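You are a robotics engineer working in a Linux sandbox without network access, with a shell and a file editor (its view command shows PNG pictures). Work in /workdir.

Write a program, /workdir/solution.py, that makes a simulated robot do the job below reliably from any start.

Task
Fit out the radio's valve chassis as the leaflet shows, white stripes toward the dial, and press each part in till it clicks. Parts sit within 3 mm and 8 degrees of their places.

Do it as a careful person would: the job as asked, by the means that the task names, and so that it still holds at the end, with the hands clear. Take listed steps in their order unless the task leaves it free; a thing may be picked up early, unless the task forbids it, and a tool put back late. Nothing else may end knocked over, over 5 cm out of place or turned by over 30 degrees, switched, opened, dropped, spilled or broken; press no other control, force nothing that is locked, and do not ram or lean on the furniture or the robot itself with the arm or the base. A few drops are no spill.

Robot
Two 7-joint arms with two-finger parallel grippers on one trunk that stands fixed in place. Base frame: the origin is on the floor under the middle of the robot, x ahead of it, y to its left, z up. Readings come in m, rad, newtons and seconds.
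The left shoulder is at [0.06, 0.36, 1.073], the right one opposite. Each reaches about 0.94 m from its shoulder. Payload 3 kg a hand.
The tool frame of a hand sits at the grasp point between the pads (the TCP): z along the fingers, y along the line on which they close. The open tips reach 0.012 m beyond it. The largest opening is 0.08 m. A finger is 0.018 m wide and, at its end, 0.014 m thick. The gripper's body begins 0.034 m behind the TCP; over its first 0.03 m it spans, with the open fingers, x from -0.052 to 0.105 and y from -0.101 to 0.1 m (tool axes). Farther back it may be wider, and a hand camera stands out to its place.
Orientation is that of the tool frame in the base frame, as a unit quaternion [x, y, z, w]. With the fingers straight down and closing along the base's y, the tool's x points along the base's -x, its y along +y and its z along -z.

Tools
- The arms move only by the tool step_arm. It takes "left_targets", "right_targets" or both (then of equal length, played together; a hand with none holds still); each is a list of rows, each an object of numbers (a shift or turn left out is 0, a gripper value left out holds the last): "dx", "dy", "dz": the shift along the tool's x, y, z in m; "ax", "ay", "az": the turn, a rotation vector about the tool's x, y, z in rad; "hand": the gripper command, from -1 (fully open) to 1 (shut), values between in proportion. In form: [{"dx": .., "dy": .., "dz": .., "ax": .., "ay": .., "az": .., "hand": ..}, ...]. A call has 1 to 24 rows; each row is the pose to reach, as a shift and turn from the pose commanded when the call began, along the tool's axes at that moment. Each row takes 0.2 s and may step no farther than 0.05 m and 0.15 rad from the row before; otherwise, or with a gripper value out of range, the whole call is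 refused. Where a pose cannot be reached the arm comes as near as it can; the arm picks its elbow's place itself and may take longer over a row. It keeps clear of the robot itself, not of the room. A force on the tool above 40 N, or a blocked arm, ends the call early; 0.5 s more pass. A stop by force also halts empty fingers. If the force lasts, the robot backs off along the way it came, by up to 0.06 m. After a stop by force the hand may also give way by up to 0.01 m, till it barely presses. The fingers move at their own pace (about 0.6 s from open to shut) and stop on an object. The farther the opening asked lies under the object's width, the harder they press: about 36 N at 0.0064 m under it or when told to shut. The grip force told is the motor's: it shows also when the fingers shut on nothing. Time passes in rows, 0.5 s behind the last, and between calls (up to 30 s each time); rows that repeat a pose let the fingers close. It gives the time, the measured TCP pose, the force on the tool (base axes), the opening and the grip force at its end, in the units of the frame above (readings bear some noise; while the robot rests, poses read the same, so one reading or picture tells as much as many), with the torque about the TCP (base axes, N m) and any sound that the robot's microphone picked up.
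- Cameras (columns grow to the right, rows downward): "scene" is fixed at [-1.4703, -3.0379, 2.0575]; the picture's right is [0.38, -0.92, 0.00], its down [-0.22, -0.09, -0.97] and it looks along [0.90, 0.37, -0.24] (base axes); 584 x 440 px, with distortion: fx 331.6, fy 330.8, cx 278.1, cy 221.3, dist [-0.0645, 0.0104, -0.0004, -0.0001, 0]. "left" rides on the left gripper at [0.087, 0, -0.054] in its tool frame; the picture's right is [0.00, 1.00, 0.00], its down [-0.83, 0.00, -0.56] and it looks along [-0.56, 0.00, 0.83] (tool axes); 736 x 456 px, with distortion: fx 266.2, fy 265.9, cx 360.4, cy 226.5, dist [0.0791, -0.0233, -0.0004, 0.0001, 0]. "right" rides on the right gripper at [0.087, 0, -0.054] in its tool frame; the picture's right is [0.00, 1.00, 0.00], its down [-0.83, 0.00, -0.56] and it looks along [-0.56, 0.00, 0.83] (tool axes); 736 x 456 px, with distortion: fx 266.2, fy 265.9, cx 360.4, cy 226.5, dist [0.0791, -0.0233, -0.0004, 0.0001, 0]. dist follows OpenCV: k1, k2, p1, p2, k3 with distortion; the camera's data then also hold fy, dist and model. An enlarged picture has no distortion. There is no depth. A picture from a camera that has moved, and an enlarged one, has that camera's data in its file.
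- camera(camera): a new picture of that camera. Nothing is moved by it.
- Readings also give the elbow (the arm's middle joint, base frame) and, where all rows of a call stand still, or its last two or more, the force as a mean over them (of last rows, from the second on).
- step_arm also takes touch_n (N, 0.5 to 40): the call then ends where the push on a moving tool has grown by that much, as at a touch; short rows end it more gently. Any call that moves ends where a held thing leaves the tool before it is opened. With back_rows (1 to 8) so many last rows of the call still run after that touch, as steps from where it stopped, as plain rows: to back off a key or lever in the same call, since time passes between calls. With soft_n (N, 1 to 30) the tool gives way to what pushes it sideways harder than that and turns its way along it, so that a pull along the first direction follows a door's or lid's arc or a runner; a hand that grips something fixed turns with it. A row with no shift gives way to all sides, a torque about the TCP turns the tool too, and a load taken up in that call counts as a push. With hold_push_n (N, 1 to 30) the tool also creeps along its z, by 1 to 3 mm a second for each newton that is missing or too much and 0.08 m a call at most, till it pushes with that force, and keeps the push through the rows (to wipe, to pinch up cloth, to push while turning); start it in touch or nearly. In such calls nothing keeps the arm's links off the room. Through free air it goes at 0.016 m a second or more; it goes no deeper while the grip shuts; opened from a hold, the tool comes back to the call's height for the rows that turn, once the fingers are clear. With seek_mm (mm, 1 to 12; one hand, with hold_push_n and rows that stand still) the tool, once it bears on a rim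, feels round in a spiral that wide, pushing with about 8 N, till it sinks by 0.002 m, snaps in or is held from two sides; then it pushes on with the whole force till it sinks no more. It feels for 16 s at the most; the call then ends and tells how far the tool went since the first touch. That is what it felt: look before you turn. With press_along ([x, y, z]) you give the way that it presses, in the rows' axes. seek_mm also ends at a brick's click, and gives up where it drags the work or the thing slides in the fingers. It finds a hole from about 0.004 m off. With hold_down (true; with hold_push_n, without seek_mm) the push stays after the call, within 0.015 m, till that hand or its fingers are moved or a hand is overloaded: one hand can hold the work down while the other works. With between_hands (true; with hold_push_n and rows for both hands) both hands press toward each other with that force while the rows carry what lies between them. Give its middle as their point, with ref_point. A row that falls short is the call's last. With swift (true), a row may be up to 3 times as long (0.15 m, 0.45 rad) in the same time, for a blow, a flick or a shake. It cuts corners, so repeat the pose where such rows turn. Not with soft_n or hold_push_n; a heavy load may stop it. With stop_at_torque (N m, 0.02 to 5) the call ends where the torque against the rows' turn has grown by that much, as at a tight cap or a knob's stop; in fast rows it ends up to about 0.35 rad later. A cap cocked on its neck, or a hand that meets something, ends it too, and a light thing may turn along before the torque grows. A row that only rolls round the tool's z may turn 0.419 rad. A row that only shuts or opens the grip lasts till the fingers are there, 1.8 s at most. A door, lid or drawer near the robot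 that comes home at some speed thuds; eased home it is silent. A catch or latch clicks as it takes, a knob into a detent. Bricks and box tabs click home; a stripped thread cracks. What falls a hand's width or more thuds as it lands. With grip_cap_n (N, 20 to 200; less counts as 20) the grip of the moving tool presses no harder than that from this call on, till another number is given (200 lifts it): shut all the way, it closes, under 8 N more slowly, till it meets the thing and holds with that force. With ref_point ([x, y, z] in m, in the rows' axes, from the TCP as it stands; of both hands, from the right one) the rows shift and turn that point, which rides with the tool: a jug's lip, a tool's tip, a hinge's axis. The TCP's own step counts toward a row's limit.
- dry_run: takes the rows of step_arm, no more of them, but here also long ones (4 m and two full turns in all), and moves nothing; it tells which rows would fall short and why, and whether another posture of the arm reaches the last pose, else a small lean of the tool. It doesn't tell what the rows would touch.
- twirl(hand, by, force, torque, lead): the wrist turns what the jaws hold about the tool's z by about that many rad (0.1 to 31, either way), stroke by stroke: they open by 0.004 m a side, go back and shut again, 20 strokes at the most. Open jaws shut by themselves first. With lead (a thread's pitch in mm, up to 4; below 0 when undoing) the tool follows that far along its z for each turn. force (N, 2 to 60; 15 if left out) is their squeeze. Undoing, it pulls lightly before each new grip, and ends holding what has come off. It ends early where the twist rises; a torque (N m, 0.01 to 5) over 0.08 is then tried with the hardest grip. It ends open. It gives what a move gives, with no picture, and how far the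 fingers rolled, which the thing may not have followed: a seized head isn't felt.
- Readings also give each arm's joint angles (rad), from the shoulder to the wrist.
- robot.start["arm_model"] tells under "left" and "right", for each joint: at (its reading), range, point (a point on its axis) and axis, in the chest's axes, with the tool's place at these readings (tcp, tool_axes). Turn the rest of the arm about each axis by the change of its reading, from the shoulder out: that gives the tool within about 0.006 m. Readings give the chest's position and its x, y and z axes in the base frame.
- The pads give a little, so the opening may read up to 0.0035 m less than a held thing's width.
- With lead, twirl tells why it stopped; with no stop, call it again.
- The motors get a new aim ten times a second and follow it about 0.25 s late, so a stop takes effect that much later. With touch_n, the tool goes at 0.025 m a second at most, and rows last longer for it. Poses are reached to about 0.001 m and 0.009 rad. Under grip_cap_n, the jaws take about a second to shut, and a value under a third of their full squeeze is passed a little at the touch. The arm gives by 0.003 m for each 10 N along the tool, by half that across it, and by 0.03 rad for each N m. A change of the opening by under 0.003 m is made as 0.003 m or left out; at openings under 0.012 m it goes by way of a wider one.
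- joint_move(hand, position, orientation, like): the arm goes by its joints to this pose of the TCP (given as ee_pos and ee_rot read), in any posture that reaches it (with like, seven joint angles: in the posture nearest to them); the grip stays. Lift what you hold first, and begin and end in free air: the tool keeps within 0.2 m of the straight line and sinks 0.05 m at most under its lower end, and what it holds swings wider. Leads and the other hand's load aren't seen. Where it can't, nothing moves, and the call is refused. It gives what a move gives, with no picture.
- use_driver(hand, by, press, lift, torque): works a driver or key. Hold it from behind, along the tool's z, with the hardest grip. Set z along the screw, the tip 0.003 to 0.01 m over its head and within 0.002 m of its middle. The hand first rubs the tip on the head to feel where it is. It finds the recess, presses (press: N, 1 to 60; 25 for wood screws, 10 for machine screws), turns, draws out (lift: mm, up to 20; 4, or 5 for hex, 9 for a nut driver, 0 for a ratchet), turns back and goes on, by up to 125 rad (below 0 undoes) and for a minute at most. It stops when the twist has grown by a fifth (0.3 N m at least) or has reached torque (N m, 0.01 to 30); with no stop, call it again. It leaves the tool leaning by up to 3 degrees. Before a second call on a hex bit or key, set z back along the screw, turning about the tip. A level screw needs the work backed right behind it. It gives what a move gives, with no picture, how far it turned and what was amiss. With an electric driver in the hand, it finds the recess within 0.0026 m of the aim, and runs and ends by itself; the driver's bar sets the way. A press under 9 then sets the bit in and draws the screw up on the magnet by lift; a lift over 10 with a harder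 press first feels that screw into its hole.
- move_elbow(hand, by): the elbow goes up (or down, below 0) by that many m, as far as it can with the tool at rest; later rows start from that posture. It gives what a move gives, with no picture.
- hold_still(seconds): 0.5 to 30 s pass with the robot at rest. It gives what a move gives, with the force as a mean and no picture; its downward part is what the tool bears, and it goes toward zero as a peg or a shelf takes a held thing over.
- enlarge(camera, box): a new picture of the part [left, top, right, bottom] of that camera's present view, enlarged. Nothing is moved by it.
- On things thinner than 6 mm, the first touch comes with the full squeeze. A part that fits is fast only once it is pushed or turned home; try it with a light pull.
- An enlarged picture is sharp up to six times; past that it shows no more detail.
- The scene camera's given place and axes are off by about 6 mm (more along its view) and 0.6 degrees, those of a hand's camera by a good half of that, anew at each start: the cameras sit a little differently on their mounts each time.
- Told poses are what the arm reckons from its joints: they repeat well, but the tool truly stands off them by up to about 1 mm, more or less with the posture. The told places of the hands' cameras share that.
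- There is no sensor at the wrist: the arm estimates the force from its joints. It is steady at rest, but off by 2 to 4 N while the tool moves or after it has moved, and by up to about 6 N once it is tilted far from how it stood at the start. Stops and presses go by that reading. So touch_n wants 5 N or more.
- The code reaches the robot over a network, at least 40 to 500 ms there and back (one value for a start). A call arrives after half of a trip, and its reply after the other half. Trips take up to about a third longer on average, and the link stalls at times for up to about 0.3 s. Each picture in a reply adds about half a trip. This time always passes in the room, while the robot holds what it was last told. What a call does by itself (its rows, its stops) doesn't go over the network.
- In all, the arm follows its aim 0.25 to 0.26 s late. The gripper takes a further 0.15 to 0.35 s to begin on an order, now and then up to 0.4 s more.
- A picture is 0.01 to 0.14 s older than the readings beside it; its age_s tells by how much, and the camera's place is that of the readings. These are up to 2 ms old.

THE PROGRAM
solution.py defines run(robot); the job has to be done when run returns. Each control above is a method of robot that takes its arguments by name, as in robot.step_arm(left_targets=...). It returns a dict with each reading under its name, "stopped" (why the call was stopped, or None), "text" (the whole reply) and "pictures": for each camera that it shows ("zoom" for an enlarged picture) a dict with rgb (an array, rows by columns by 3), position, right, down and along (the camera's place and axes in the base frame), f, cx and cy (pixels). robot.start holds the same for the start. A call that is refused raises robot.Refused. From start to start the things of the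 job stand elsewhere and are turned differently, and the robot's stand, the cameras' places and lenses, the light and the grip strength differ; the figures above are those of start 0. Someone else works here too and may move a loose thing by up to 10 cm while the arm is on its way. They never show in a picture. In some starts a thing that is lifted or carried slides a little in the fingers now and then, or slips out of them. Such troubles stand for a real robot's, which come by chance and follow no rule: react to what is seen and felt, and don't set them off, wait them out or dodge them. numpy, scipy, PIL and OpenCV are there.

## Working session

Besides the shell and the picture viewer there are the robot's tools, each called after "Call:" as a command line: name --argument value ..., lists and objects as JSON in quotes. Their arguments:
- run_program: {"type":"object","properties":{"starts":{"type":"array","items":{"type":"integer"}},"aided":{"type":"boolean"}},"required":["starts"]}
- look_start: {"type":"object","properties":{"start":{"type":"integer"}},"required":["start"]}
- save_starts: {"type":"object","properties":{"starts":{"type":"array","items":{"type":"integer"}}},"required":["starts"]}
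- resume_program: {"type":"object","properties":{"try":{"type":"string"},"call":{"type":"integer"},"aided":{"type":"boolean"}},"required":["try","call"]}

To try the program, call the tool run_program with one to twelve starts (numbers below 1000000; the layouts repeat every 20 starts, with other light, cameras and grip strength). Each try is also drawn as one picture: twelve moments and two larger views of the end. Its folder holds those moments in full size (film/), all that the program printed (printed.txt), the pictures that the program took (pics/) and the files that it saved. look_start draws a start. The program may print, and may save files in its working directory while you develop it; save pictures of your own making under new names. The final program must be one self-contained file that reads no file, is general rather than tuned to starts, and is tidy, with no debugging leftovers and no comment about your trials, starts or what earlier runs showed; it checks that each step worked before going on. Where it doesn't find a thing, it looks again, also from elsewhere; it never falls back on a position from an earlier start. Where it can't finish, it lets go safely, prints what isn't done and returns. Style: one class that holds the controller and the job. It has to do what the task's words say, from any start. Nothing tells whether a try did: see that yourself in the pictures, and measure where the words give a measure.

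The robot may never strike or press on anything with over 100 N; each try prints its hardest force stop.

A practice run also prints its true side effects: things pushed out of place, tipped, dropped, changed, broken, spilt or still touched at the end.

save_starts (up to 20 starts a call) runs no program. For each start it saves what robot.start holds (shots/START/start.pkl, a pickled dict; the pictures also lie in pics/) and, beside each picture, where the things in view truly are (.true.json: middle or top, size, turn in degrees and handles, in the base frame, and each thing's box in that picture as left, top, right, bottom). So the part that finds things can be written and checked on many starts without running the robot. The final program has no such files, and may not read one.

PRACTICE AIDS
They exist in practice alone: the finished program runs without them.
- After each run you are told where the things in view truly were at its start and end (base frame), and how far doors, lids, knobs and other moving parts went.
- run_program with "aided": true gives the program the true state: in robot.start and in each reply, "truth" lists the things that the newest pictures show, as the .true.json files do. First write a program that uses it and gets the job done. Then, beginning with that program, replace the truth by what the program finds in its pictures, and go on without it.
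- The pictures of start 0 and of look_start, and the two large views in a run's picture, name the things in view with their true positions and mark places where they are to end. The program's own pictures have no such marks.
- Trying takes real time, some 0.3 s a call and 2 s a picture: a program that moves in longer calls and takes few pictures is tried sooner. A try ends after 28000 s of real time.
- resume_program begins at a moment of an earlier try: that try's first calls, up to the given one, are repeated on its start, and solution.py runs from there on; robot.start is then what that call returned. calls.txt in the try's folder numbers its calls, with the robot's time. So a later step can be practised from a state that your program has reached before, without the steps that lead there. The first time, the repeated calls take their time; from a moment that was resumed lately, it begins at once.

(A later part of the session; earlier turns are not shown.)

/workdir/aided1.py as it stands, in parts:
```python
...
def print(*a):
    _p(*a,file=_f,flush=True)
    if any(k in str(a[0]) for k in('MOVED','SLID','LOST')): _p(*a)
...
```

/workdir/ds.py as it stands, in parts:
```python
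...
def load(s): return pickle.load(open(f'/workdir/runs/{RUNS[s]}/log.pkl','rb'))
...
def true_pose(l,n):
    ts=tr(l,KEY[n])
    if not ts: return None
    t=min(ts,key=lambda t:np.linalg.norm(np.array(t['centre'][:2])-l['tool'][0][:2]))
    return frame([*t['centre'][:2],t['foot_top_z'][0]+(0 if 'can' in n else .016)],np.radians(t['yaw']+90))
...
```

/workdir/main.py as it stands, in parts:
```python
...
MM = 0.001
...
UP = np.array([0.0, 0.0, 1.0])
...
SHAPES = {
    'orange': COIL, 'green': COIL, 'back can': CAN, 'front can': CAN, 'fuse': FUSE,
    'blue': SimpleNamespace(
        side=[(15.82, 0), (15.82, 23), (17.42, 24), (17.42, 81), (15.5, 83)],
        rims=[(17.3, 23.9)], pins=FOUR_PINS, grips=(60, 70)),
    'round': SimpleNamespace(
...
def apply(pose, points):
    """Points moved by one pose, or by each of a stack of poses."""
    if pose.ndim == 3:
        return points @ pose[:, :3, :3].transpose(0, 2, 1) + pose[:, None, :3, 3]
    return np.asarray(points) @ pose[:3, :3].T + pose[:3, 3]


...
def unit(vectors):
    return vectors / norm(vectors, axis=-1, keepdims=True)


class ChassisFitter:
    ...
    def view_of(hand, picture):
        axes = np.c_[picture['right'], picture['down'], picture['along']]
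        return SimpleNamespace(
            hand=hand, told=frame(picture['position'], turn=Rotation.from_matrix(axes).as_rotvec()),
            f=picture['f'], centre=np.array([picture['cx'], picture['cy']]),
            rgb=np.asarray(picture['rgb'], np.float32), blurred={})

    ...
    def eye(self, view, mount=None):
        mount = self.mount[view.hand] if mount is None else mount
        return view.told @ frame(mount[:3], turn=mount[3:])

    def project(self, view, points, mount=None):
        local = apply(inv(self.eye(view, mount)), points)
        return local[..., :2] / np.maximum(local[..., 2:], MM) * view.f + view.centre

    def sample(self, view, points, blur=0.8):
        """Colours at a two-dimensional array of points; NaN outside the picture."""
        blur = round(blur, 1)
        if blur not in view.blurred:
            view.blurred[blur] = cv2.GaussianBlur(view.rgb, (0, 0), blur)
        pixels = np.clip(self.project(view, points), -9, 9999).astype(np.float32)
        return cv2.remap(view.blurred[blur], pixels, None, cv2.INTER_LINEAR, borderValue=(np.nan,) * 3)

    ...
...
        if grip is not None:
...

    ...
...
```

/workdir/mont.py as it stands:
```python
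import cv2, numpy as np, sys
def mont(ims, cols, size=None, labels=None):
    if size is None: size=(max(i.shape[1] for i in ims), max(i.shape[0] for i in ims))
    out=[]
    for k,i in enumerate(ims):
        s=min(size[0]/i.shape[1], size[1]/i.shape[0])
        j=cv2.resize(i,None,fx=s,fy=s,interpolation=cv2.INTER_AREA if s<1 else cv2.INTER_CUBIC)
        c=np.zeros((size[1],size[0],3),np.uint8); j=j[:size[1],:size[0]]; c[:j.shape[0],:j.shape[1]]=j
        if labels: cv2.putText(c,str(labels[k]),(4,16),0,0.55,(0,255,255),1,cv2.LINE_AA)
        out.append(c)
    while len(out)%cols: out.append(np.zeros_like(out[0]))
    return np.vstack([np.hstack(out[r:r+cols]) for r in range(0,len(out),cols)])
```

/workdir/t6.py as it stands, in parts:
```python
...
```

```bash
        """How well a socket hole fits at each spot: a disc darker or yellower than its ground."""
        image, points = self.plan_view(view, pose, half, 1 / scale)
        seen, image = np.isfinite(image[..., 0]), np.nan_to_num(image)
        lack = np.log(cv2.medianBlur(image.astype(np.uint8), 14 * scale + 1) + 6.0) - np.log(image + 6)
        hole = np.clip(np.maximum(lack[..., 2], 1.5 * (lack[..., 2] - lack[..., 0])) * 5 - 0.6, 0, 1) * seen
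        radius = np.hypot(*np.mgrid[-5 * scale:5 * scale + 1, -5 * scale:5 * scale + 1]) / scale
        disc, halo = radius < 2.8, abs(radius - 4.2) < 0.5
        return cv2.filter2D(hole, -1, disc / disc.sum() - halo / halo.sum()), hole, points

    def search_chassis(self, view, guess):
        """The rough pose, well away from guess if need be, that explains most open sockets."""
        best = (-np.inf, guess)
        for turn in range(-24, 25, 3):
            pose = guess @ frame(yaw=turn * DEG)
            match, _, points = self.hole_maps(view, pose, (190, 285), 1)
            total = -norm(points - guess[:3, 3], axis=-1)
            for name in self.open_sockets():
                pins = np.round(np.add(SHAPES[name].pins, SOCKETS[name])).astype(int)
                socket = np.min([np.roll(match, -pin, (0, 1)) for pin in pins], 0)
                total += (cv2.dilate(socket, np.ones((7, 7))) + 0.2 * socket) * (len(pins) / 4) ** 2
            total, points = total[60:-60, 155:-155], points[60:-60, 155:-155]
            if total.max() > best[0]:
                best = (total.max(), frame(points.reshape(-1, 3)[total.argmax()], yaw_of(pose)))
        return best[1]

    def find_holes(self, view, chassis, slack):
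        """Holes within slack mm of where chassis puts them: model points, pixels, sockets."""
        found, scale, half = [], 4, 24
        patch = np.hypot(*np.mgrid[-17:18, -17:18]) < 17
        for name in self.open_sockets():
            socket = np.r_[SOCKETS[name], 0] * MM
            match, hole, points = self.hole_maps(view, chassis @ frame(socket), (half, half), scale)
            spots, n = np.round(np.add(SHAPES[name].pins, half) * scale).astype(int), slack * scale
            total = sum(match[i - n:i + n + 1, j - n:j + n + 1] for i, j in spots)
            spots += np.array(np.unravel_index(total.argmax(), total.shape)) - n
            for pin, (i, j) in zip(SHAPES[name].pins, spots):
                if match[i - 2:i + 3, j - 2:j + 3].max() > 0.6:
                    window = np.s_[i - 17:i + 18, j - 17:j + 18]
                    weight = (hole[window] * patch)[..., None]
                    middle = (points[window] * weight).sum((0, 1)) / weight.sum()
                    found.append((socket + np.r_[pin, 0] * MM, self.project(view, middle), name))
        return [np.array(column) for column in zip(*found)] or [np.zeros((0, 3)), np.zeros((0, 2)), np.array([])]

    def fit_chassis(self, view, guess, socket=None):
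        """The chassis by the holes in view, most exact at socket; None if they do not fit."""
        model, pixels, owners = self.find_holes(view, guess, 8)
        if len(model) < min(4, len(SHAPES[socket].pins) or 4 if socket else 4):
            return None
        weight = np.array([1 if owner == socket else 0.3 for owner in owners])[:, None]

        def pose(x):
            return frame((*guess[:2, 3] + x[:2], SOCKET_TOP + x[2]), yaw_of(guess) + x[3])

        def misses(x):
            return (self.project(view, apply(pose(x), model)) - pixels) * 500 / view.f

        x = np.zeros(4)
        for scale in (4, 0.4):
            x = least_squares(lambda x: np.r_[(misses(x) * weight).ravel(), x * [10, 10, 400, 8]], x,
                              loss='cauchy', f_scale=scale, x_scale=MM).x
        good = (norm(misses(x), axis=1) < 2.5).sum()
        return pose(x) if good >= 0.7 * len(model) else None

    def calibrate(self):
        """Find the chassis from several sides, and with it how the camera sits on the hand."""
        side, sightings = SIDE[self.hand], []
        for back, across, z, yaw, tilt in ((0.12, 0.12, 1.0, -30, 0), (0.15, -0.04, 0.99, 20, 0),
                                           (0.16, 0.04, 0.93, -8, 20), (0.13, 0.17, 0.96, -45, 10),
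                                           (0.17, 0, 1.05, 0, 0), (0.12, 0.05, 1.0, -15, 5)):
            guess = frame((0.78, 0.12, SOCKET_TOP)) if self.chassis is None else self.chassis
            x, y = guess[:2, 3]
            self.move(hand_pose((x - back, y + across * side, z), yaw * side * DEG, tilt * DEG), rest=1)
            view = self.look(apply(guess, [(0, 0.15, 0), (0, -0.15, 0)]), 0.06 if sightings else 0.12)
            if not sightings:
                guess = self.search_chassis(view, guess)
            model, pixels, _ = self.find_holes(view, guess, 8)
            if len(model) >= 22:
                self.chassis = guess
                sightings.append((view, model, pixels))
            if len(sightings) == 4:
                break
        if len(sightings) < 3:
            raise RuntimeError('the chassis is not seen')

        def misses(x):
            chassis = frame((x[0], x[1], SOCKET_TOP), x[2])
            return np.concatenate([((self.project(view, apply(chassis, model), x[3:]) - pixels) * 500 / view.f).ravel()
                                   for view, model, pixels in sightings] + [x[3:] * 60])

        start = np.r_[self.chassis[:2, 3], yaw_of(self.chassis), np.zeros(6)]
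        result = least_squares(misses, start, loss='soft_l1', f_scale=0.3, x_scale=MM)
        if np.quantile(abs(result.fun), 0.9) > 1.5:
            raise RuntimeError('the views of the chassis disagree')
        self.chassis = frame((*result.x[:2], SOCKET_TOP), result.x[2])
        self.mount[self.hand] = result.x[3:]

    def search_board(self, view, guess):
        """The wooden board near guess, as a rectangle redder than the table; None if absent."""
        best = (0.5, None)
        for turn in range(-24, 25, 2):
            pose = at_height(guess, PLATE) @ frame(yaw=turn * DEG)
            image, points = self.plan_view(view, pose, (280, 270), 2)
            red = np.log(image[..., 0] + 5) - np.log(image[..., 1] + 5)
            if np.isfinite(red).mean() < 0.1:
                break
            wood = np.nan_to_num(np.clip((red - np.nanquantile(red, 0.3)) * 8 - 0.6, 0, 1), nan=0.3)
            core, board, ground = (cv2.boxFilter(wood, -1, (107 + n, 117 + n), normalize=False) for n in (-12, 0, 12))
            score = (board - core - (ground - board)) / 2700 * board / (107 * 117)
            score, points = score[70:-70, 65:-65], points[70:-70, 65:-65]
            if score.max() > best[0] - 0.2:
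                found = frame(points.reshape(-1, 3)[score.argmax()], yaw_of(pose)) @ frame((0.003, 0, 0))
                best = (score.max() + 0.2, found)
        return best[1]

    # ---- Finding parts

    @staticmethod
    def outline(shape, eye):
        """Edges of shape that show from eye: points (mm), outward normals, and signs that say
        whether the outside is brighter (1), darker (-1) or either (0)."""
        edges = []

        def add(points, along, outward, sign, radius=0.0):
            normals = unit(np.cross(along, points - eye))
            normals *= np.sign((normals * outward).sum(-1))[:, None]
            edges.append((points + radius * normals, normals, np.full(len(points), sign)))

        def line(start, end, outward, sign, radius=0.0, gap=1.5):
            along = np.subtract(end, start)
            count = max(2, int(norm(along) / gap))
            add(start + np.outer((np.arange(count) + 0.5) / count, along), along, outward, sign, radius)

        def ring(radius, z):
            angle = np.arange(0, 2 * np.pi, 1.5 / radius)
            outward = np.c_[np.cos(angle), np.sin(angle), 0 * angle]
            return outward * radius + UP * z, outward

        def rim(points, outward, sign):
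            add(points, np.cross(UP, outward), outward - UP * 0.1, sign)

        def blocked(points, reach):
            ray = points[:, None] + unit(eye - points)[:, None] * reach[:, None]
            if shape is FUSE:
                return (abs(ray - UP * shape.half[2]) < shape.half - shape.rounding / 2).all(-1).any(1)
            radii, heights = np.transpose(shape.side)
            return (norm(ray[..., :2], axis=-1) < np.interp(ray[..., 2], heights, radii, 0, 0) - 0.25).any(1)

        if shape is POCKET:
            rim(*ring(POCKET_RADIUS, 0), 1)
            return edges[0]
        if shape is FUSE:
            core, axes = shape.half - shape.rounding, np.eye(3)
            for i, one, other in product(range(3), (1, -1), (1, -1)):
                faces = axes[i - 1] * one, axes[i - 2] * other
                middle = UP * shape.half[2] + sum(faces) * core
                if np.prod([(eye - middle) @ face - shape.rounding for face in faces]) < 0:
                    line(middle - axes[i] * core, middle + axes[i] * core, sum(faces), 0, shape.rounding)
        else:
            for (r0, z0), (r1, z1) in zip(shape.side, shape.side[1:]):
                z, slope = np.arange(z0 + 1, z1 - 0.5, 1.5), (r1 - r0) / (z1 - z0)
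                r = r0 + slope * (z - z0)
                cosine = (r + slope * (eye[2] - z)) / norm(eye[:2])
                shows = abs(cosine) < 0.95
                for way in (1, -1):
                    angle = np.arctan2(eye[1], eye[0]) + way * np.arccos(cosine[shows])
                    outward = np.c_[np.cos(angle), np.sin(angle), 0 * angle]
                    add(outward * r[shows, None] + np.outer(z[shows], UP), outward * slope + UP, outward,
                        int(z0 == 0 and shape is not CAN))
                if z1 > 30 and shape is not CAN:
                    points, outward = ring(r1, z1)
                    grazed = ~blocked(points, np.arange(-21, 22, 2.0))
                    rim(points[grazed], outward[grazed], 0)
            for radius, z in shape.rims:
                rim(*ring(radius, z), 0)
        if shape.pins is FOUR_PINS:
            rim(*ring(15.72, 0.55), 1)
            for y in (1.95, -1.95):
                line((-16.3, y, 1), (-16.3, y, 23), (0, y, 0), -1, gap=0.8)
            line((-16.3, -1.95, 23), (-16.3, 1.95, 23), UP, -1, gap=0.8)
        for pin, way in product(shape.pins, (1, -1)):
            root, across = np.r_[pin, 0], way * unit(np.cross(UP, eye))
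            line(root - 13 * UP, root, across, 0, PIN_RADIUS)
            line(root - 13.3 * UP + PIN_RADIUS * across, root - PIN_LENGTH * UP + 0.3 * across, across, 0, gap=1)
        points, normals, signs = (np.concatenate(column) for column in zip(*edges))
        shows = ~blocked(points, np.arange(1, 70, 2.0))
        return points[shows], normals[shows], signs[shows]

    def edges(self, view, shape, pose, grip, free):
        """The outline less what the fingers hide at height grip, and less the pins unless free."""
        points, normals, signs = self.outline(shape, apply(inv(pose), self.eye(view)[:3, 3]) / MM)
        keep = (points[:, 2] >= 0) | free
        if grip is not None:
            keep &= abs(points[:, 2] - grip) > 13
        return points[keep], normals[keep], signs[keep]

    @staticmethod
    def contrast(inner, outer, signs):
        step = outer - inner
        return np.nan_to_num(np.maximum(np.where(signs, signs * step.mean(-1), norm(step, axis=-1) / 1.7), 0))

    def pixel_size(self, view, pose):
        return norm(pose[:3, 3] - self.eye(view)[:3, 3]) / view.f / MM

    def scan(self, view, shape, poses, gap, grip=None, free=False, stripe=None):
        """Edge evidence for each of the poses, which all show the shape much as the middle one."""
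        middle = poses[len(poses) // 2]
        points, normals, signs = self.edges(view, shape, middle, grip, free)
        keep = np.full(len(signs), True) if stripe is None else (signs < 0) == stripe
        keep = np.flatnonzero(keep)[::1 + len(poses) // 3000]
        if not len(keep):
            return np.zeros(len(poses))
        blur = max(0.8, 0.6 * gap / self.pixel_size(view, middle))
        inner, outer = (self.sample(view, apply(poses, (points[keep] + way * gap * normals[keep]) * MM), blur)
                        for way in (-1, 1))
        edge = self.contrast(inner, outer, signs[keep]) / (np.nan_to_num(inner + outer).mean(-1) / 2 + 30)
        return (edge / (edge + 0.25)).mean(1)

    def fit(self, view, shape, pose, slack, grip=None, free=False):
        """Draw the outline onto the nearest edges. slack (mm, rad) says how far pose may be off.
        Returns the pose and the share of the outline that lies on an edge."""
        pivot, pixel = frame(UP * (grip or 0) * MM), self.pixel_size(view, pose)
        guess, prior = pose @ pivot, np.diag(0.25 / np.square(slack))
        for window in np.maximum((2, 1.2, 0.8, 0.5, 0.4, 0.4), pixel):
            points, normals, signs = self.edges(view, shape, pose, grip, free)
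            if len(points) < 10:
                return pose, 0.0
            count = int(5 * window / pixel) + 3
            t = np.arange(-count, count + 1) * pixel / 2
            colours = self.sample(view, apply(pose, (points[:, None] + t[:, None] * normals[:, None]) * MM))
            edge = self.contrast(colours[:, :-4], colours[:, 4:], signs[:, None])
            edge /= np.nan_to_num(colours).mean((1, 2))[:, None] + 30
            before, here, after, t = edge[:, :-2], edge[:, 1:-1], edge[:, 2:], t[3:-3]
            peaks = ((here >= before) & (here > after)) * here ** 2 / (here ** 2 + 0.08 ** 2)
            best = np.arange(len(points)), (peaks * np.exp(-0.5 * (t / window) ** 2)).argmax(1)
            between = (before - after) / np.minimum(before - 2 * here + after, -1e-6)
            shifts, strength = t[best[1]] + pixel / 4 * np.clip(between[best], -1, 1), peaks[best]
            slopes = np.c_[normals, np.cross(points - pivot[:3, 3] / MM, normals)]
            pull = prior @ (offset(pose @ pivot, guess) / [MM, MM, MM, 1, 1, 1])
            change = np.zeros(6)
            for scale in (1, 0.6, 0.4, 0.3):
                weight = strength / (1 + ((shifts - slopes @ change) / (scale * window)) ** 2) ** 1.5
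                change = np.linalg.solve(slopes.T @ (slopes * weight[:, None]) + prior,
                                         slopes.T @ (weight * shifts) + pull)
            pose = pose @ pivot @ frame(change[:3] * MM, turn=change[3:]) @ inv(pivot)
        in_view = np.isfinite(colours).all((1, 2))
        on_edge = strength * (abs(shifts - slopes @ change) < 1.5 * window)
        return pose, on_edge[in_view].sum() / max(in_view.sum(), 0.6 * len(points))

    def spot(self, view, shape, guess, reach, grip=None):
        """A thing that stands upright within reach mm of guess: its pose and how well it fits."""
        step = 1 if reach < 20 else 2
        towards = guess[:3, 3] - self.eye(view)[:3, 3]
        facing = np.arctan2(towards[1], towards[0])
        shifts = np.mgrid[-reach:reach + 1:step, -reach:reach + 1:step].reshape(2, -1).T
        poses = np.tile(frame(guess[:3, 3], yaw_of(guess) if shape is FUSE else facing), (len(shifts), 1, 1))
        poses[:, :2, 3] += shifts * MM
        pose = poses[self.scan(view, shape, poses, step, grip, stripe=False).argmax()]
        if shape.pins:
            turns = np.arange(-72, 73, 3) if shape is not FUSE else np.arange(-24, 25, 3)
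            poses = np.array([pose @ frame(yaw=turn * DEG) for turn in turns])
            scores = self.scan(view, shape, poses, 1, grip, stripe=shape is not FUSE)
            pose = poses[scores.argmax()] if scores.max() > 0.3 else frame(pose[:3, 3], yaw_of(guess))
        else:
            pose = frame(pose[:3, 3], yaw_of(guess))
        pose, quality = self.fit(view, shape, pose, (3, 3, 0.02, 1e-4, 1e-4, 0.1), grip)
        return frame(pose[:3, 3], yaw_of(pose) if shape.pins else yaw_of(guess)), quality

    def measure_held(self, view):
        """Update how the part sits in the fingers, where it may have slid or swung."""
        held, tool = self.held, self.tool(self.hand)
        shape = SHAPES[held.name]
        poses = np.array([tool @ frame(turn=[0, swing * DEG, 0]) @ frame((shift * MM, 0, 0))
                          @ held.pose @ frame(-UP * slide * MM)
                          for slide in np.arange(-3, 22, 1.5) for swing in range(-14, 15, 2)
                          for shift in (-3, 0, 3)])
        poses[len(poses) // 2] = tool @ held.pose
        grip = inv(held.pose)[2, 3] / MM
        tries = [tool @ held.pose, *poses[np.argsort(-self.scan(view, shape, poses, 1, grip, True))[:3]]]
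        fits = [self.fit(view, shape, pose, (2, 2, 2, 0.03, 0.03, 0.05), (inv(pose) @ tool)[2, 3] / MM, True)
                for pose in tries]
        pose, quality = max(fits, key=lambda found: found[1] + 0.02 * (found is fits[0]))
        if quality < 0.4:
            return False
        if shape is CAN:
            pose = pose @ frame(yaw=offset(pose, tries[0])[5])
        held.pose = inv(tool) @ pose
        return True

    # ---- The map of the table

    def seat(self, name):
        z = DECK if SHAPES[name] is CAN else SOCKET_TOP
        return self.chassis @ frame(np.r_[SOCKETS[name], 0] * MM + UP * (z - SOCKET_TOP))

    def store(self, name):
        board, x, y, turn = STORES[name]
        return at_height(self.boards[board] @ frame((x * MM, y * MM, 0), turn * DEG),
                         RACK if SHAPES[name].pins else PLATE)

    def overview(self, place, attempt):
        """A picture from high up of the surroundings of place, from another side each attempt."""
        yaw = (0, -25, 25)[attempt % 3] * SIDE[self.hand] * DEG
        position = place[:2, 3] - 0.12 * np.array([np.cos(yaw), np.sin(yaw)])
        self.swing(hand_pose((position[0], min(position[1], 0.48), 1.05), yaw, 0))
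        return self.look(place[:3, 3], 0.25)

    def survey_board(self, board):
        """Find a board; the parts on it go with it."""
        self.use('left' if board == 'valves' else 'right')
        guess = self.boards.get(board, frame((0.74, 0.44 if board == 'valves' else -0.2, PLATE)))
        for attempt in range(3):
            found = self.search_board(self.overview(guess, attempt), guess)
            if found is not None:
                break
        else:
            raise RuntimeError(f'the board of {board} is not seen')
        if board not in self.boards:
            self.boards[board] = found
            self.loose.update({name: self.store(name) for name in STORES if STORES[name][0] == board})
        elif not near(found, guess, 0.008, 4 * DEG):
            self.boards[board] = found
            for name, pose in self.loose.items():
                if abs(offset(guess, pose)[:2]).max() < 0.11:
                    self.loose[name] = found @ inv(guess) @ pose

    def support(self, points):
        """Height of what lies under each point."""
        heights = np.full(len(points), TABLE)
        for board in self.boards.values():
            x, y, _ = apply(inv(board), points).T
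            heights[(abs(x) < 0.115) & (abs(y) < 0.105)] = PLATE
            heights[(abs(x + 0.038) < 0.073) & (abs(y) < 0.1)] = RACK
        x, y, _ = apply(inv(self.chassis), points).T
        heights[(abs(x) < 0.08) & (abs(y) < 0.178)] = DECK
        return heights

    def search_part(self, name):
        """Look for a part that is not where it was last seen."""
        shape, last = SHAPES[name], self.loose[name]
        for board in sorted(self.boards, key=lambda board: norm(offset(self.boards[board], last)[:2]))[:1]:
            self.survey_board(board)
        for attempt in range(3):
            view = self.overview(self.loose[name], attempt)
            guesses = [self.loose[name], self.seat(name), self.store(name)]
            if shape is CAN:
                guesses += self.can_places(view, name)
            fits = [self.spot(view, shape, guess, 8) for guess in guesses]
            others = [pose for other, pose in self.places().items() if other != name and SHAPES[other] is shape]
            fits = [found for found in fits if not any(near(found[0], pose, 0.02, 4) for pose in others)]
            pose, quality = max(fits, key=lambda found: found[1], default=(last, 0))
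            if quality > 0.55:
                self.loose[name] = pose
                return
        raise RuntimeError('it is not found')

    def can_places(self, view, name):
        """The likeliest spots round its last place where a can stands."""
        last = self.loose[name]
        shifts = np.mgrid[-140:141:2.5, -140:141:2.5, 0:1].reshape(3, -1).T * MM
        points = last[:3, 3] + shifts
        towards = points - self.eye(view)[:3, 3]
        places = []
        for z in (TABLE, PLATE, RACK):
            poses = np.array([frame((x, y, z), yaw) for (x, y, _), yaw
                              in zip(points, np.arctan2(towards[:, 1], towards[:, 0]))])
            scores = self.scan(view, CAN, poses, 2) * (self.support(points) == z)
            for _ in range(3):
                best = scores.argmax()
                if scores[best] > 0:
                    places.append(frame(poses[best, :3, 3], yaw_of(last)))
                scores[norm(points - points[best], axis=1) < 0.03] = 0
        return places

    def places(self):
        return {**self.loose, **{name: self.seat(name) for name in self.fitted}}

    # ---- Planning a grip

    @staticmethod
    def box_points(low, high, gap=10):
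        """Points on the top and the sides of a box."""
        axes = [np.linspace(a, b, int((b - a) / gap) + 2) for a, b in zip(low, high)]
        points = np.stack(np.meshgrid(*axes), -1).reshape(-1, 3)
        return points[(points[:, :2] == low[:2]).any(1) | (points == high).any(1)] * MM

    def skin(self, shape):
        if shape is FUSE:
            return self.box_points((-8, -17, 0), (8, 17, 32))
        radii, heights = np.transpose(shape.side)
        z = np.unique(np.r_[np.arange(0, heights[-1], 8), heights])
        ring = np.exp(1j * np.arange(16) * np.pi / 8) * np.interp(z, heights, radii)[:, None]
        return np.c_[ring.real.ravel(), ring.imag.ravel(), np.repeat(z, 16)] * MM

    def obstacles(self, but):
        chassis = [self.box_points((10, -166, -18), (74, -106, 37)),
                   self.box_points((-80, -178, -40), (80, 178, -18), 14)]
        chassis += [self.box_points((x - 16, y - 16, -18), (x + 16, y + 16, 0)) for x, y in SOCKETS.values()]
        points = [apply(self.chassis, np.vstack(chassis))]
        points += [apply(board, self.box_points((-111, -100, 10), (35, 100, 20), 14)) for board in self.boards.values()]
        points += [apply(pose, self.skin(SHAPES[name])) for name, pose in self.places().items() if name != but]
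        return np.vstack(points)

    @staticmethod
    def opening(shape):
        return (2 * max(radius for radius, _ in shape.side) + 12) * MM

    @staticmethod
    def clearance(points, tool, opening=None):
        """Least distance from the points to the gripper, or to its body alone."""
        boxes = np.array(PALM_BOXES) * MM
        if opening:
            finger = np.array(FINGER_BOXES) * MM + [0, opening / 2, 0]
            boxes = np.vstack([boxes, finger, finger * [1, -1, 1]])
        local = apply(inv(tool), points)
        local = local[(abs(local - [0.03, 0, -0.06]) < [0.1, 0.12, 0.09]).all(1)]
        outside = abs(local[:, None] - boxes.mean(1)) - abs(boxes[:, 1] - boxes[:, 0]) / 2
        return (norm(np.maximum(outside, 0), axis=2) + np.minimum(outside.max(2), 0)).min(initial=0.05)

    @staticmethod
    def spare_reach(hand, tool):
        axis = tool[:3, 2]
        wrist = tool[:3, 3] - 0.207 * axis
        if wrist[1] > WRIST_LIMIT_Y:
            return -1.0
        span = wrist - [0.06, 0.36 * SIDE[hand], 1.073]
        return 0.719 - np.hypot(span @ axis, norm(np.cross(span, axis)) - 0.088)

    def plan(self, name, hand, source, target):
        """The grip (tool in the part's frame) with most room and reach at both ends, or None."""
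        shape, points = SHAPES[name], self.obstacles(name)
        own, best = self.skin(shape), None
        ends = [(end, points[norm(points[:, :2] - end[:2, 3], axis=1) < 0.17]) for end in (source, target)]
        for height, tilt in product(shape.grips, range(5, 51, 5)):
            headroom = self.clearance(own, hand_pose(UP * height * MM, 0, tilt * DEG))
            if headroom < 0.003:
                continue
            for yaw in [0] if shape is FUSE else range(-50, 51, 10):
                grip = hand_pose(UP * height * MM, yaw * DEG, tilt * DEG)
                reach = min(self.spare_reach(hand, end @ grip) for end, _ in ends)
                if reach < 0.012:
                    continue
                room = min(headroom + 0.003, *(self.clearance(around, end @ grip, self.opening(shape))
                                               for end, around in ends))
                merit = min(room, 0.009) / MM + min(reach, 0.04) * 200 - abs(tilt - 30) / 20 - abs(yaw) / 50
                if room > 0.002 and (best is None or merit > best.merit):
                    best = SimpleNamespace(hand=hand, grip=grip, height=height, merit=merit)
        return best

    def route(self, name):
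        """How to bring a part to its seat, or else to where the other hand can take it on."""
        source, seat = self.loose[name], self.seat(name)
        plans = [plan for plan in (self.plan(name, hand, source, seat) for hand in SIDE) if plan]
        if plans:
            return max(plans, key=lambda plan: plan.merit + (plan.hand == 'left')), ('seat', seat)
        for kind, place in self.relay_places(name):
            for first, second in (('right', 'left'), ('left', 'right')):
                plan = self.plan(name, first, source, place)
                if plan and self.plan(name, second, place, seat):
                    return plan, (kind, place)
        raise RuntimeError('no hand can get at it')

    def relay_places(self, name):
        places = [('pocket', frame(self.store(other)[:3, 3], -10 * DEG)) for other in STORES if SHAPES[other].pins]
        if SHAPES[name] is CAN:
            places.append(('flat', at_height(self.chassis @ frame((-0.15, -0.11, 0)), TABLE)))
        return [(kind, place) for kind, place in places
                if all(norm(pose[:2, 3] - place[:2, 3]) > 0.055 for pose in self.loose.values())]

    # ---- Handling a part

    def check_grip(self):
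        if self.held and self.now[f'{self.hand}_width'] < 0.008:
            self.held = None
            raise RuntimeError('it slipped out of the fingers')

    def sight(self, name, guess, reach, grip=None):
        """Look closely at a part that stands near guess."""
        shape = SHAPES[name]
        top = shape.side[-1][1] if grip is None else grip
        view = self.look(apply(guess, [(0, 0, 0), (0, 0, top * MM)]), 0.034)
        pose, quality = self.spot(view, shape, guess, reach, grip)
        if quality < 0.35:
            raise RuntimeError('it is not where it was expected')
        return pose

    def pick(self, name, plan):
        shape = SHAPES[name]
        self.use(plan.hand)
        top = (shape.side[-1][1] - plan.height) * MM
        tool = self.loose[name] @ plan.grip
        self.swing(at_height(tool, TRAVEL_HEIGHT))
        self.go(at_height(tool, max(tool[2, 3] + top + 0.06, 0.945)), opening=self.opening(shape), rest=1)
        self.loose[name] = self.sight(name, self.loose[name], 14)
        tool = self.loose[name] @ plan.grip
        self.go(at_height(tool, self.tool(self.hand)[2, 3] - 0.01))
        self.go(tool, step=0.01, touch_n=8)
        self.loose[name] = self.sight(name, self.loose[name], 5, plan.height)
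        self.settle(self.loose[name] @ plan.grip)
        width = self.set_jaws(0)
        radii, heights = np.transpose(shape.side)
        if abs(width / MM - 2 * np.interp(plan.height, heights, radii)) > 8:
            raise RuntimeError('the fingers did not close on it')
        self.held = SimpleNamespace(name=name, pose=inv(self.tool(self.hand)) @ self.loose[name])

    def lift(self):
        tool = self.tool(self.hand)
        self.go(raised(tool, 0.025), step=0.008)
        self.go(raised(tool, CARRY_HEIGHT - (tool @ self.held.pose)[2, 3]), step=0.02)

    def aim(self, kind, target, height):
        """Hold the part upright at height over its target, as one picture shows both."""
        name = self.held.name
        for _ in range(4):
            self.go(raised(target, height) @ inv(self.held.pose), step=0.01, rest=1, touch_n=8)
            view = self.look([target[:3, 3] + UP * 0.012, self.tool(self.hand)[:3, 3] - UP * 0.012], 0.022)
            if not self.measure_held(view):
                raise RuntimeError('it is not seen in the fingers')
            if kind == 'seat':
                chassis = self.fit_chassis(view, self.chassis, name)
                if chassis is None:
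                    raise RuntimeError('its socket is not seen')
                self.chassis = chassis
                target = self.seat(name)
            elif kind == 'pocket':
                target, quality = self.spot(view, POCKET, target, 10)
                if quality < 0.5:
                    raise RuntimeError('the pocket is not seen')
            if near(self.tool(self.hand) @ self.held.pose, raised(target, height), 0.003, 2 * DEG):
                break
        return target

    def gap_over(self, target):
        return (self.tool(self.hand) @ self.held.pose)[2, 3] - target[2, 3]

    def push(self, target, force):
        """Straight down, a little past the target, till the push reaches force."""
        tool = self.tool(self.hand)
        self.move(raised(tool, -self.gap_over(target) - 0.002 - force * 0.0007), step=0.002, touch_n=force)
        self.check_grip()
        return self.gap_over(target)

    def lower(self, kind, target):
        """Bring the held part over its target and let it down into it."""
        shape = SHAPES[self.held.name]
        above = at_height(target, CARRY_HEIGHT) @ inv(self.held.pose)
        self.go(above, step=0.03)
        onto_coil = shape is CAN and kind == 'seat'
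        if onto_coil:
            target = self.aim(kind, target, 0.1)
        entered = 0.003 if kind != 'seat' else 0.007 if onto_coil else 0.012
        for dx, dy in ((0, 0), (0, 0), (1, 0), (-1, 0), (0, 1), (0, -1), (2, 0), (-2, 0)):
            target = self.aim(kind, target, 0.03 if onto_coil else 0.05 if shape is CAN else 0.042)
            self.settle(target @ frame((dx * 0.0012, dy * 0.0012, 0.02)) @ inv(self.held.pose))
            if self.push(target, 6) < entered or self.push(target, 10) < entered:
                return target
        raise RuntimeError('it does not go in')

    def press_home(self, seat):
        for force in (22, 28, 34):
            self.push(seat, force)
            if self.clicked:
                return

    def release(self):
        name = self.held.name
        pose = self.tool(self.hand) @ self.held.pose
        self.loose[name] = frame(pose[:3, 3], yaw_of(pose))
        self.held = None
        self.set_jaws(self.opening(SHAPES[name]))

    def carry(self, name):
        """One trip of a part. Returns whether it is home."""
        plan, (kind, target) = self.route(name)
        in_socket = near(self.loose[name], self.seat(name), 0.006, 10 * DEG)
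        self.pick(name, plan)
        self.clicked = False
        if not in_socket:
            self.lift()
            target = self.lower(kind, target)
        if kind == 'seat':
            self.press_home(target)
        gap, grip = self.gap_over(target), inv(self.held.pose)[2, 3] / MM
        self.release()
        self.loose[name] = self.sight(name, target, 5, grip)
        self.go(raised(self.tool(self.hand), 0.03), step=0.01)
        self.rise()
        if kind != 'seat':
            return False
        if not (self.clicked or (in_socket and gap < 0.0015)):
            raise RuntimeError('it did not click')
        if not near(self.loose[name], target, 0.003, 8 * DEG):
            raise RuntimeError('it does not sit right')
        return True

    def put_back(self):
        """Set the held part down where it was taken from."""
        name = self.held.name
        source = self.loose[name]
        try:
            self.lift()
            self.lower('pocket' if SHAPES[name].pins else 'flat', source)
        except RuntimeError:
            if self.held:
                self.push(source, 6)
        if self.held:
            self.release()

    def survey_chassis(self):
        self.use('left')
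        for attempt in range(3):
            view = self.overview(self.chassis, attempt)
            chassis = self.fit_chassis(view, self.search_chassis(view, self.chassis))
            if chassis is not None:
                self.chassis = at_height(chassis, SOCKET_TOP)
                return
        raise RuntimeError('the chassis is not seen')

    def fit_part(self, name):
        troubles, lost = 0, False
        for _ in range(10):
            try:
                if lost:
                    self.survey_chassis()
                    self.search_part(name)
                    lost = False
                if self.carry(name):
                    self.fitted.append(name)
                    del self.loose[name]
                    return True
            except (RuntimeError, self.robot.Refused) as trouble:
                print(f'{name}: {trouble}')
                if self.held:
                    self.put_back()
                if self.hand:
                    self.set_jaws(self.opening(SHAPES[name]))
                    self.rise()
                troubles, lost = troubles + 1, True
                if troubles == 5:
                    break
        return False

    def survey(self):
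        for hand in SIDE:
            self.use(hand)
        for hand, board in (('right', 'coils'), ('left', 'valves')):
            self.use(hand)
            self.swing(hand_pose((0.62, 0.12 + 0.2 * SIDE[hand], 1.05), 0, 0))
            self.set_jaws(0.08)
            self.calibrate()
            self.survey_board(board)

    def do_job(self):
        for _ in range(3):
            try:
                self.survey()
            except (RuntimeError, self.robot.Refused) as trouble:
                print(f'survey: {trouble}')
            else:
                all(self.fit_part(name) for name in SOCKETS)
                break
        self.park()
        missing = [name for name in SOCKETS if name not in self.fitted]
        print('Not fitted: ' + ', '.join(missing) if missing else 'All parts are fitted.')


def run(robot):
    ChassisFitter(robot).do_job()
E
cat > t6.py <<'E'
from ds import *
import main,time,collections
from main import *
def mk2(st,L):
    v=ChassisFitter.__new__(ChassisFitter);v.mount={h:MOUNT[st,h] for h in SIDE};v.fitted=[];v.boards={};v.loose={};return v
NM={'can0':'back can','can1':'front can'}
if __name__=='__main__':
  D=collections.defaultdict(list);rng=np.random.default_rng(0)
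  for st in RUNS:
    L=load(st);v=mk2(st,L);o=f'{st}'
    for i,nm,g in((0,'coil board',-.2),(3,'valve board',.44)):
        t=tr(L[i],nm)[0];B=frame([*t['centre'][:2],.752],np.radians(t['yaw']+90))
        F=v.search_board(v.view_of(L[i]['h'],L[i]['pic']),frame((.74,g,.752)));o+=str(None if F is None else diff(F,B)[[0,1,5]].round())
    print(o,end=' ')
    for l in L:
        tag,_,n=l['tag'].partition(' ')
        if tag not in('hover','pre','done'): continue
        T=true_pose(l,n)
        if T is None or st==11 and n=='can0': continue
        w=v.view_of(l['h'],l['pic']);hh=(l['tool'][0][2]-T[2,3])*1000;r=10 if tag!='pre' else 3
        G=T@frame(np.r_[rng.uniform(-r,r,2),0]*MM,rng.normal()*.08)
        F,q=v.spot(w,SHAPES[NM.get(n,n)],G,14 if tag!='pre' else 5,hh if tag=='pre' else None)
        d=diff(F,T)[[0,1,5]]*[1,1,'can' not in n];D[n,tag].append(np.r_[d,q])
        if norm(d[:2])>3 or abs(d[2])>3 or q<.4: print('\n  ',st,l['tag'],d,round(q,2),end='')
  print()
  for a in sorted(D):
    x=np.array(D[a]);print(*a,x.mean(0)[:3].round(1),x.std(0)[:3].round(1),'q%.2f'%x[:,3].min(),end=' |\n'[a[1]!='pre':][:2] if a[1]=='pre' else ' | ') if 0 else print(*a,x.mean(0)[:3].round(1),x.std(0)[:3].round(1),'q%.2f'%x[:,3].min(),end='\n' if a[1]=='pre' else ' | ')
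E
sed -i 's/f=v.find_holes(w,C,8)/f=v.find_holes(w,C,5)/' t1.py; python t1.py | awk '{print $1,$2,$(NF-1)}' | tr '\n' ';'; echo; time python t6.py
```

```text
0 right 0.13;0 left 0.23;1 right 0.14;1 left 0.74;2 right 0.2;2 left 1.69;3 right 0.11;3 left 0.12;4 right 0.17;4 left 0.1;6 right 0.23;6 left 0.14;5 right 0.21;5 left 0.12;7 right 0.23;7 left 0.12;8 right 0.21;8 left 0.1;9 right 0.16;9 left 0.17;10 right 0.19;10 left 0.1;11 right 0.59;11 left 0.11;12 right 0.09;12 left 0.1;13 right 0.11;13 left 0.19;
0[ 1.  1. -1.][ 2. -1.  1.] 1[1. 1. 0.][ 2. -1.  1.] 
   1 done can1 [ -9.64 -10.63   0.  ] 0.04
   1 hover blue [-0.98 -0.4  -8.91] 0.73
   1 pre fuse [-4.08  1.64 -1.48] 0.722[1. 1. 0.][ 0. -1.  0.] 
   2 hover blue [ 2.51 -3.65  4.72] 0.63[0. 0. 1.][ 2. -0.  0.] 4[ 0.  2. -0.][ 1. -1.  0.] 
   4 hover blue [ 3.74 -1.82 -2.05] 0.626[1. 4. 1.][ 1.  1. -0.] 5[2. 1. 1.][1. 3. 0.] 7[1. 1. 0.][ 1. -1. -0.] 
   7 pre fuse [ -5.74   2.2  -13.88] 0.738[1. 1. 1.][ 2.  1. -1.] 
   8 hover tall [3.13 1.49 0.42] 0.65
   8 pre fuse [ 0.54 -0.54 -3.02] 0.879[1. 2. 0.][ 2.  1. -1.] 
   9 pre fuse [0.07 0.96 6.29] 0.7210[ 2. -0.  0.][ 2. -0.  1.] 11[ 1. -1.  0.][ 2. -1. -0.] 
   11 pre fuse [-7.22  0.8  -9.81] 0.7312[1. 1. 1.][0. 0. 0.] 
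   12 hover blue [ 4.3  -3.25  2.42] 0.57
   12 pre fuse [-1.32 -0.02  5.98] 0.713[1. 0. 0.][1. 0. 0.] 
   13 done green [0.65 0.57 4.52] 0.93
   13 pre fuse [-4.56  0.65 -8.48] 0.75
blue done [-0.2 -0.6  0.1] [0.5 0.5 0.5] q0.77 | blue hover [ 0.3 -1.3 -0.3] [1.8 1.  2.9] q0.57 | blue pre [-0.6 -0.5  0.2] [0.6 0.4 0.4] q0.89
can0 done [ 0.1 -0.1  0. ] [0.5 0.8 0. ] q0.73 | can0 hover [-0.1 -0.1  0. ] [0.6 0.9 0. ] q0.63 | can0 pre [-0.1  0.   0. ] [0.5 0.8 0. ] q0.69
can1 done [-0.4 -0.4  0. ] [1.9 2.2 0. ] q0.04 | can1 hover [-0.1 -0.   0. ] [0.6 0.9 0. ] q0.67 | can1 pre [-0.   0.1  0. ] [0.7 0.9 0. ] q0.46
fuse done [-0.3  0.7  0.2] [0.6 0.7 0.2] q0.88 | fuse hover [-0.2  0.3  0.2] [0.7 0.8 0.4] q0.71 | fuse pre [-2.2  0.5 -1.7] [2.3 1.  5.7] q0.69
gold done [-0.4 -0.7  0.1] [0.6 0.6 0.7] q0.86 | gold hover [-0.2 -0.7  0.1] [0.6 0.4 0.5] q0.83 | gold pre [-0.2 -0.5 -0.1] [0.6 0.4 1.3] q0.86
green done [-0.4 -0.1  0.2] [0.7 0.9 1.1] q0.89 | green hover [-0.6 -0.   0.1] [0.6 1.1 0.4] q0.86 | green pre [-0.1 -0.   0.1] [0.6 1.  0.4] q0.88
grey done [ 0.1 -0.5  0.2] [0.5 0.4 0.4] q0.79 | grey hover [ 0.4 -0.5 -0. ] [0.6 0.4 0.4] q0.86 | grey pre [ 0.2 -0.4 -0.1] [0.6 0.4 0.2] q0.87
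orange done [-0.1 -0.6  0.1] [0.5 0.3 0.3] q0.88 | orange hover [-0.1 -0.8  0.3] [0.6 0.6 0.3] q0.88 | orange pre [ 0.3 -0.7 -0.1] [0.6 0.6 0.4] q0.86
red done [-0.1 -0.7  0.1] [0.6 0.5 0.4] q0.89 | red hover [-0.2 -0.6 -0.1] [0.5 0.4 0.2] q0.84 | red pre [-0.2 -0.5  0.2] [0.5 0.5 0.4] q0.87
round done [-0.3 -0.7 -0.1] [0.6 0.6 0.5] q0.70 | round hover [ 0.1 -0.5  0.3] [0.5 0.3 0.6] q0.73 | round pre [-0.  -0.2  0.4] [0.7 0.4 0.4] q0.80
tall done [ 0.1 -0.5  0.6] [0.5 0.6 0.6] q0.69 | tall hover [ 0.5 -0.1  1.1] [1.1 0.8 0.9] q0.62 | tall pre [ 0.1 -0.4  1.4] [0.6 0.5 0.6] q0.68
real	0m49.792s
user	0m46.854s
sys	0m1.685s
```

```bash
cd /workdir && cat >> ds.py <<'E'
def draw(v,w,shape,T,grip=None,free=False,k=2,pad=30,gam=.65):
    P,N,sg=v.edges(w,shape,T,grip,free);uv=v.project(w,apply(T,P*MM))
    im=cv2.resize((255*(w.rgb[...,::-1]/255)**gam).astype(np.uint8),None,fx=k,fy=k,interpolation=cv2.INTER_CUBIC)
    for a in (uv+.5)*k-.5: cv2.circle(im,tuple(int(np.clip(x,-1e4,1e4)*8) for x in a),9,(0,255,0),-1,cv2.LINE_AA,3)
    lo=np.clip(uv.min(0)*k-pad,0,np.array(im.shape[1::-1])-50).astype(int);hi=np.maximum(uv.max(0)*k+pad,lo+50).astype(int)
    return np.ascontiguousarray(im[lo[1]:hi[1],lo[0]:hi[0]][::-1,::-1])
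E
python - <<'E'
from t6 import *
out=[]
for st,tag in [(12,'hover blue'),(4,'hover blue'),(8,'hover blue'),(8,'hover tall'),(9,'hover round'),(1,'done can1')]:
    L=load(st);v=mk2(st,L);l=[l for l in L if l['tag']==tag][0];n=tag.split()[1];w=v.view_of(l['h'],l['pic'])
    out.append(draw(v,w,SHAPES[NM.get(n,n)],true_pose(l,n),k=3))
cv2.imwrite('v/a.png',mont(out,6,(330,640)))
E
```

```text
(no output)
```

View /workdir/v/a.png

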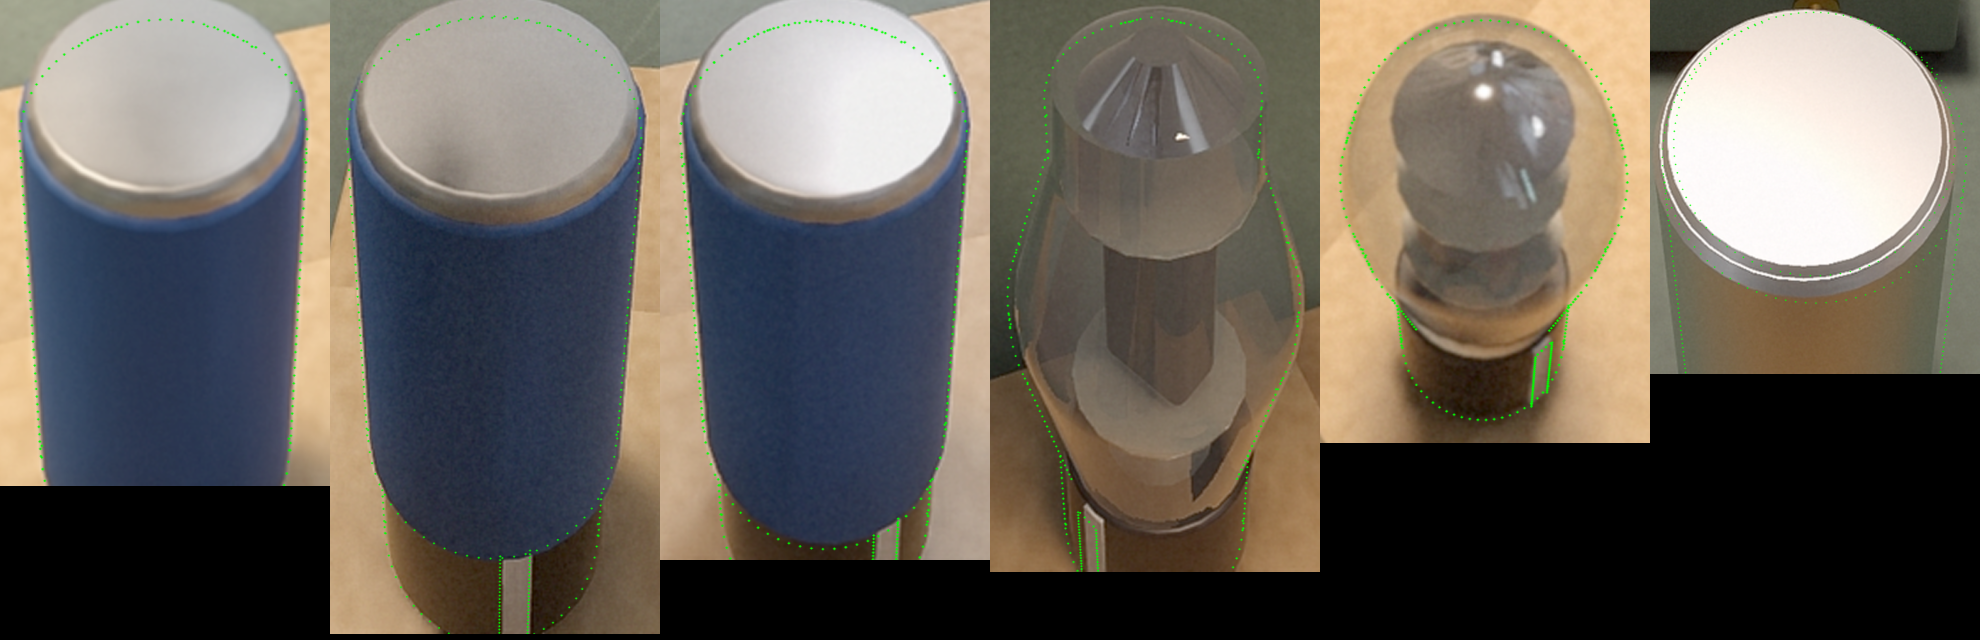

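```bash
cd /workdir && python - <<'E'
from t6 import *
def go(n,rs,zs):
    acc=np.zeros((2,len(rs),len(zs)))
    for st in (0,3,4,6,7,8,9,10,12,13):
        L=load(st);v=mk2(st,L)
        for l in L:
            if l['tag'] in('hover '+n,'done '+n):
                w=v.view_of(l['h'],l['pic']);T=true_pose(l,n);e=apply(inv(T),v.eye(w)[:3,3])/MM
                T,_=v.fit(w,SHAPES[n],T,(.01,2,.01,1e-4,1e-4,.1))
                a=np.arange(0,2*np.pi,.1);o=np.c_[np.cos(a),np.sin(a),0*a];front=o@unit(e*[1,1,0])>0
                for i,r in enumerate(rs):
                    P=o*r+UP*zs[:,None,None];N=unit(np.cross(np.cross(UP,o),P-e))
                    A,B=(v.sample(w,apply(T,((P+s*.4*N)*MM).reshape(-1,3)).reshape(P.shape)) for s in(1,-1))
                    E=np.nan_to_num(norm(A-B,axis=-1)/(A.mean(-1)+30));E=E/(E+.2)
                    acc[0,i]+=E[:,front].mean(1);acc[1,i]+=E[:,~front].mean(1)
    for k,a in enumerate((acc[0],acc[1],acc.sum(0))):
        a=a.copy();o=[]
        for _ in range(3):
            i,j=np.unravel_index(a.argmax(),a.shape);o.append((rs[i],zs[j],round(a[i,j],1)));a[max(0,i-4):i+5,max(0,j-4):j+5]=0
        print(n,['front','back','both'][k],np.array(o).tolist())
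go('blue',np.arange(13,18.1,.25),np.arange(78,92,.25))
go('tall',np.arange(10,16.1,.25),np.arange(94,110,.25))
go('grey',np.arange(10,16.1,.25),np.arange(74,90,.25))
E
```

```text
blue front [[17.5, 84.75, 13.1], [17.25, 83.5, 12.6], [16.5, 87.75, 12.4]]
blue back [[15.25, 87.25, 10.6], [16.25, 86.0, 10.3], [14.0, 88.5, 9.4]]
blue both [[15.75, 86.75, 22.6], [17.0, 85.25, 22.3], [17.5, 84.0, 21.3]]
tall front [[11.5, 98.25, 8.1], [14.25, 101.0, 8.0], [13.5, 99.75, 7.2]]
tall back [[14.0, 102.0, 5.6], [14.75, 100.75, 5.4], [10.0, 94.0, 5.2]]
tall both [[14.5, 101.25, 13.5], [11.5, 98.25, 12.7], [11.25, 97.0, 10.9]]
grey front [[14.75, 81.5, 11.8], [14.25, 80.25, 10.7], [15.25, 82.75, 9.7]]
grey back [[14.5, 81.0, 12.7], [13.5, 82.25, 11.7], [15.25, 79.75, 11.3]]
grey both [[14.5, 81.0, 24.4], [15.0, 79.75, 17.4], [14.5, 82.25, 17.2]]
```

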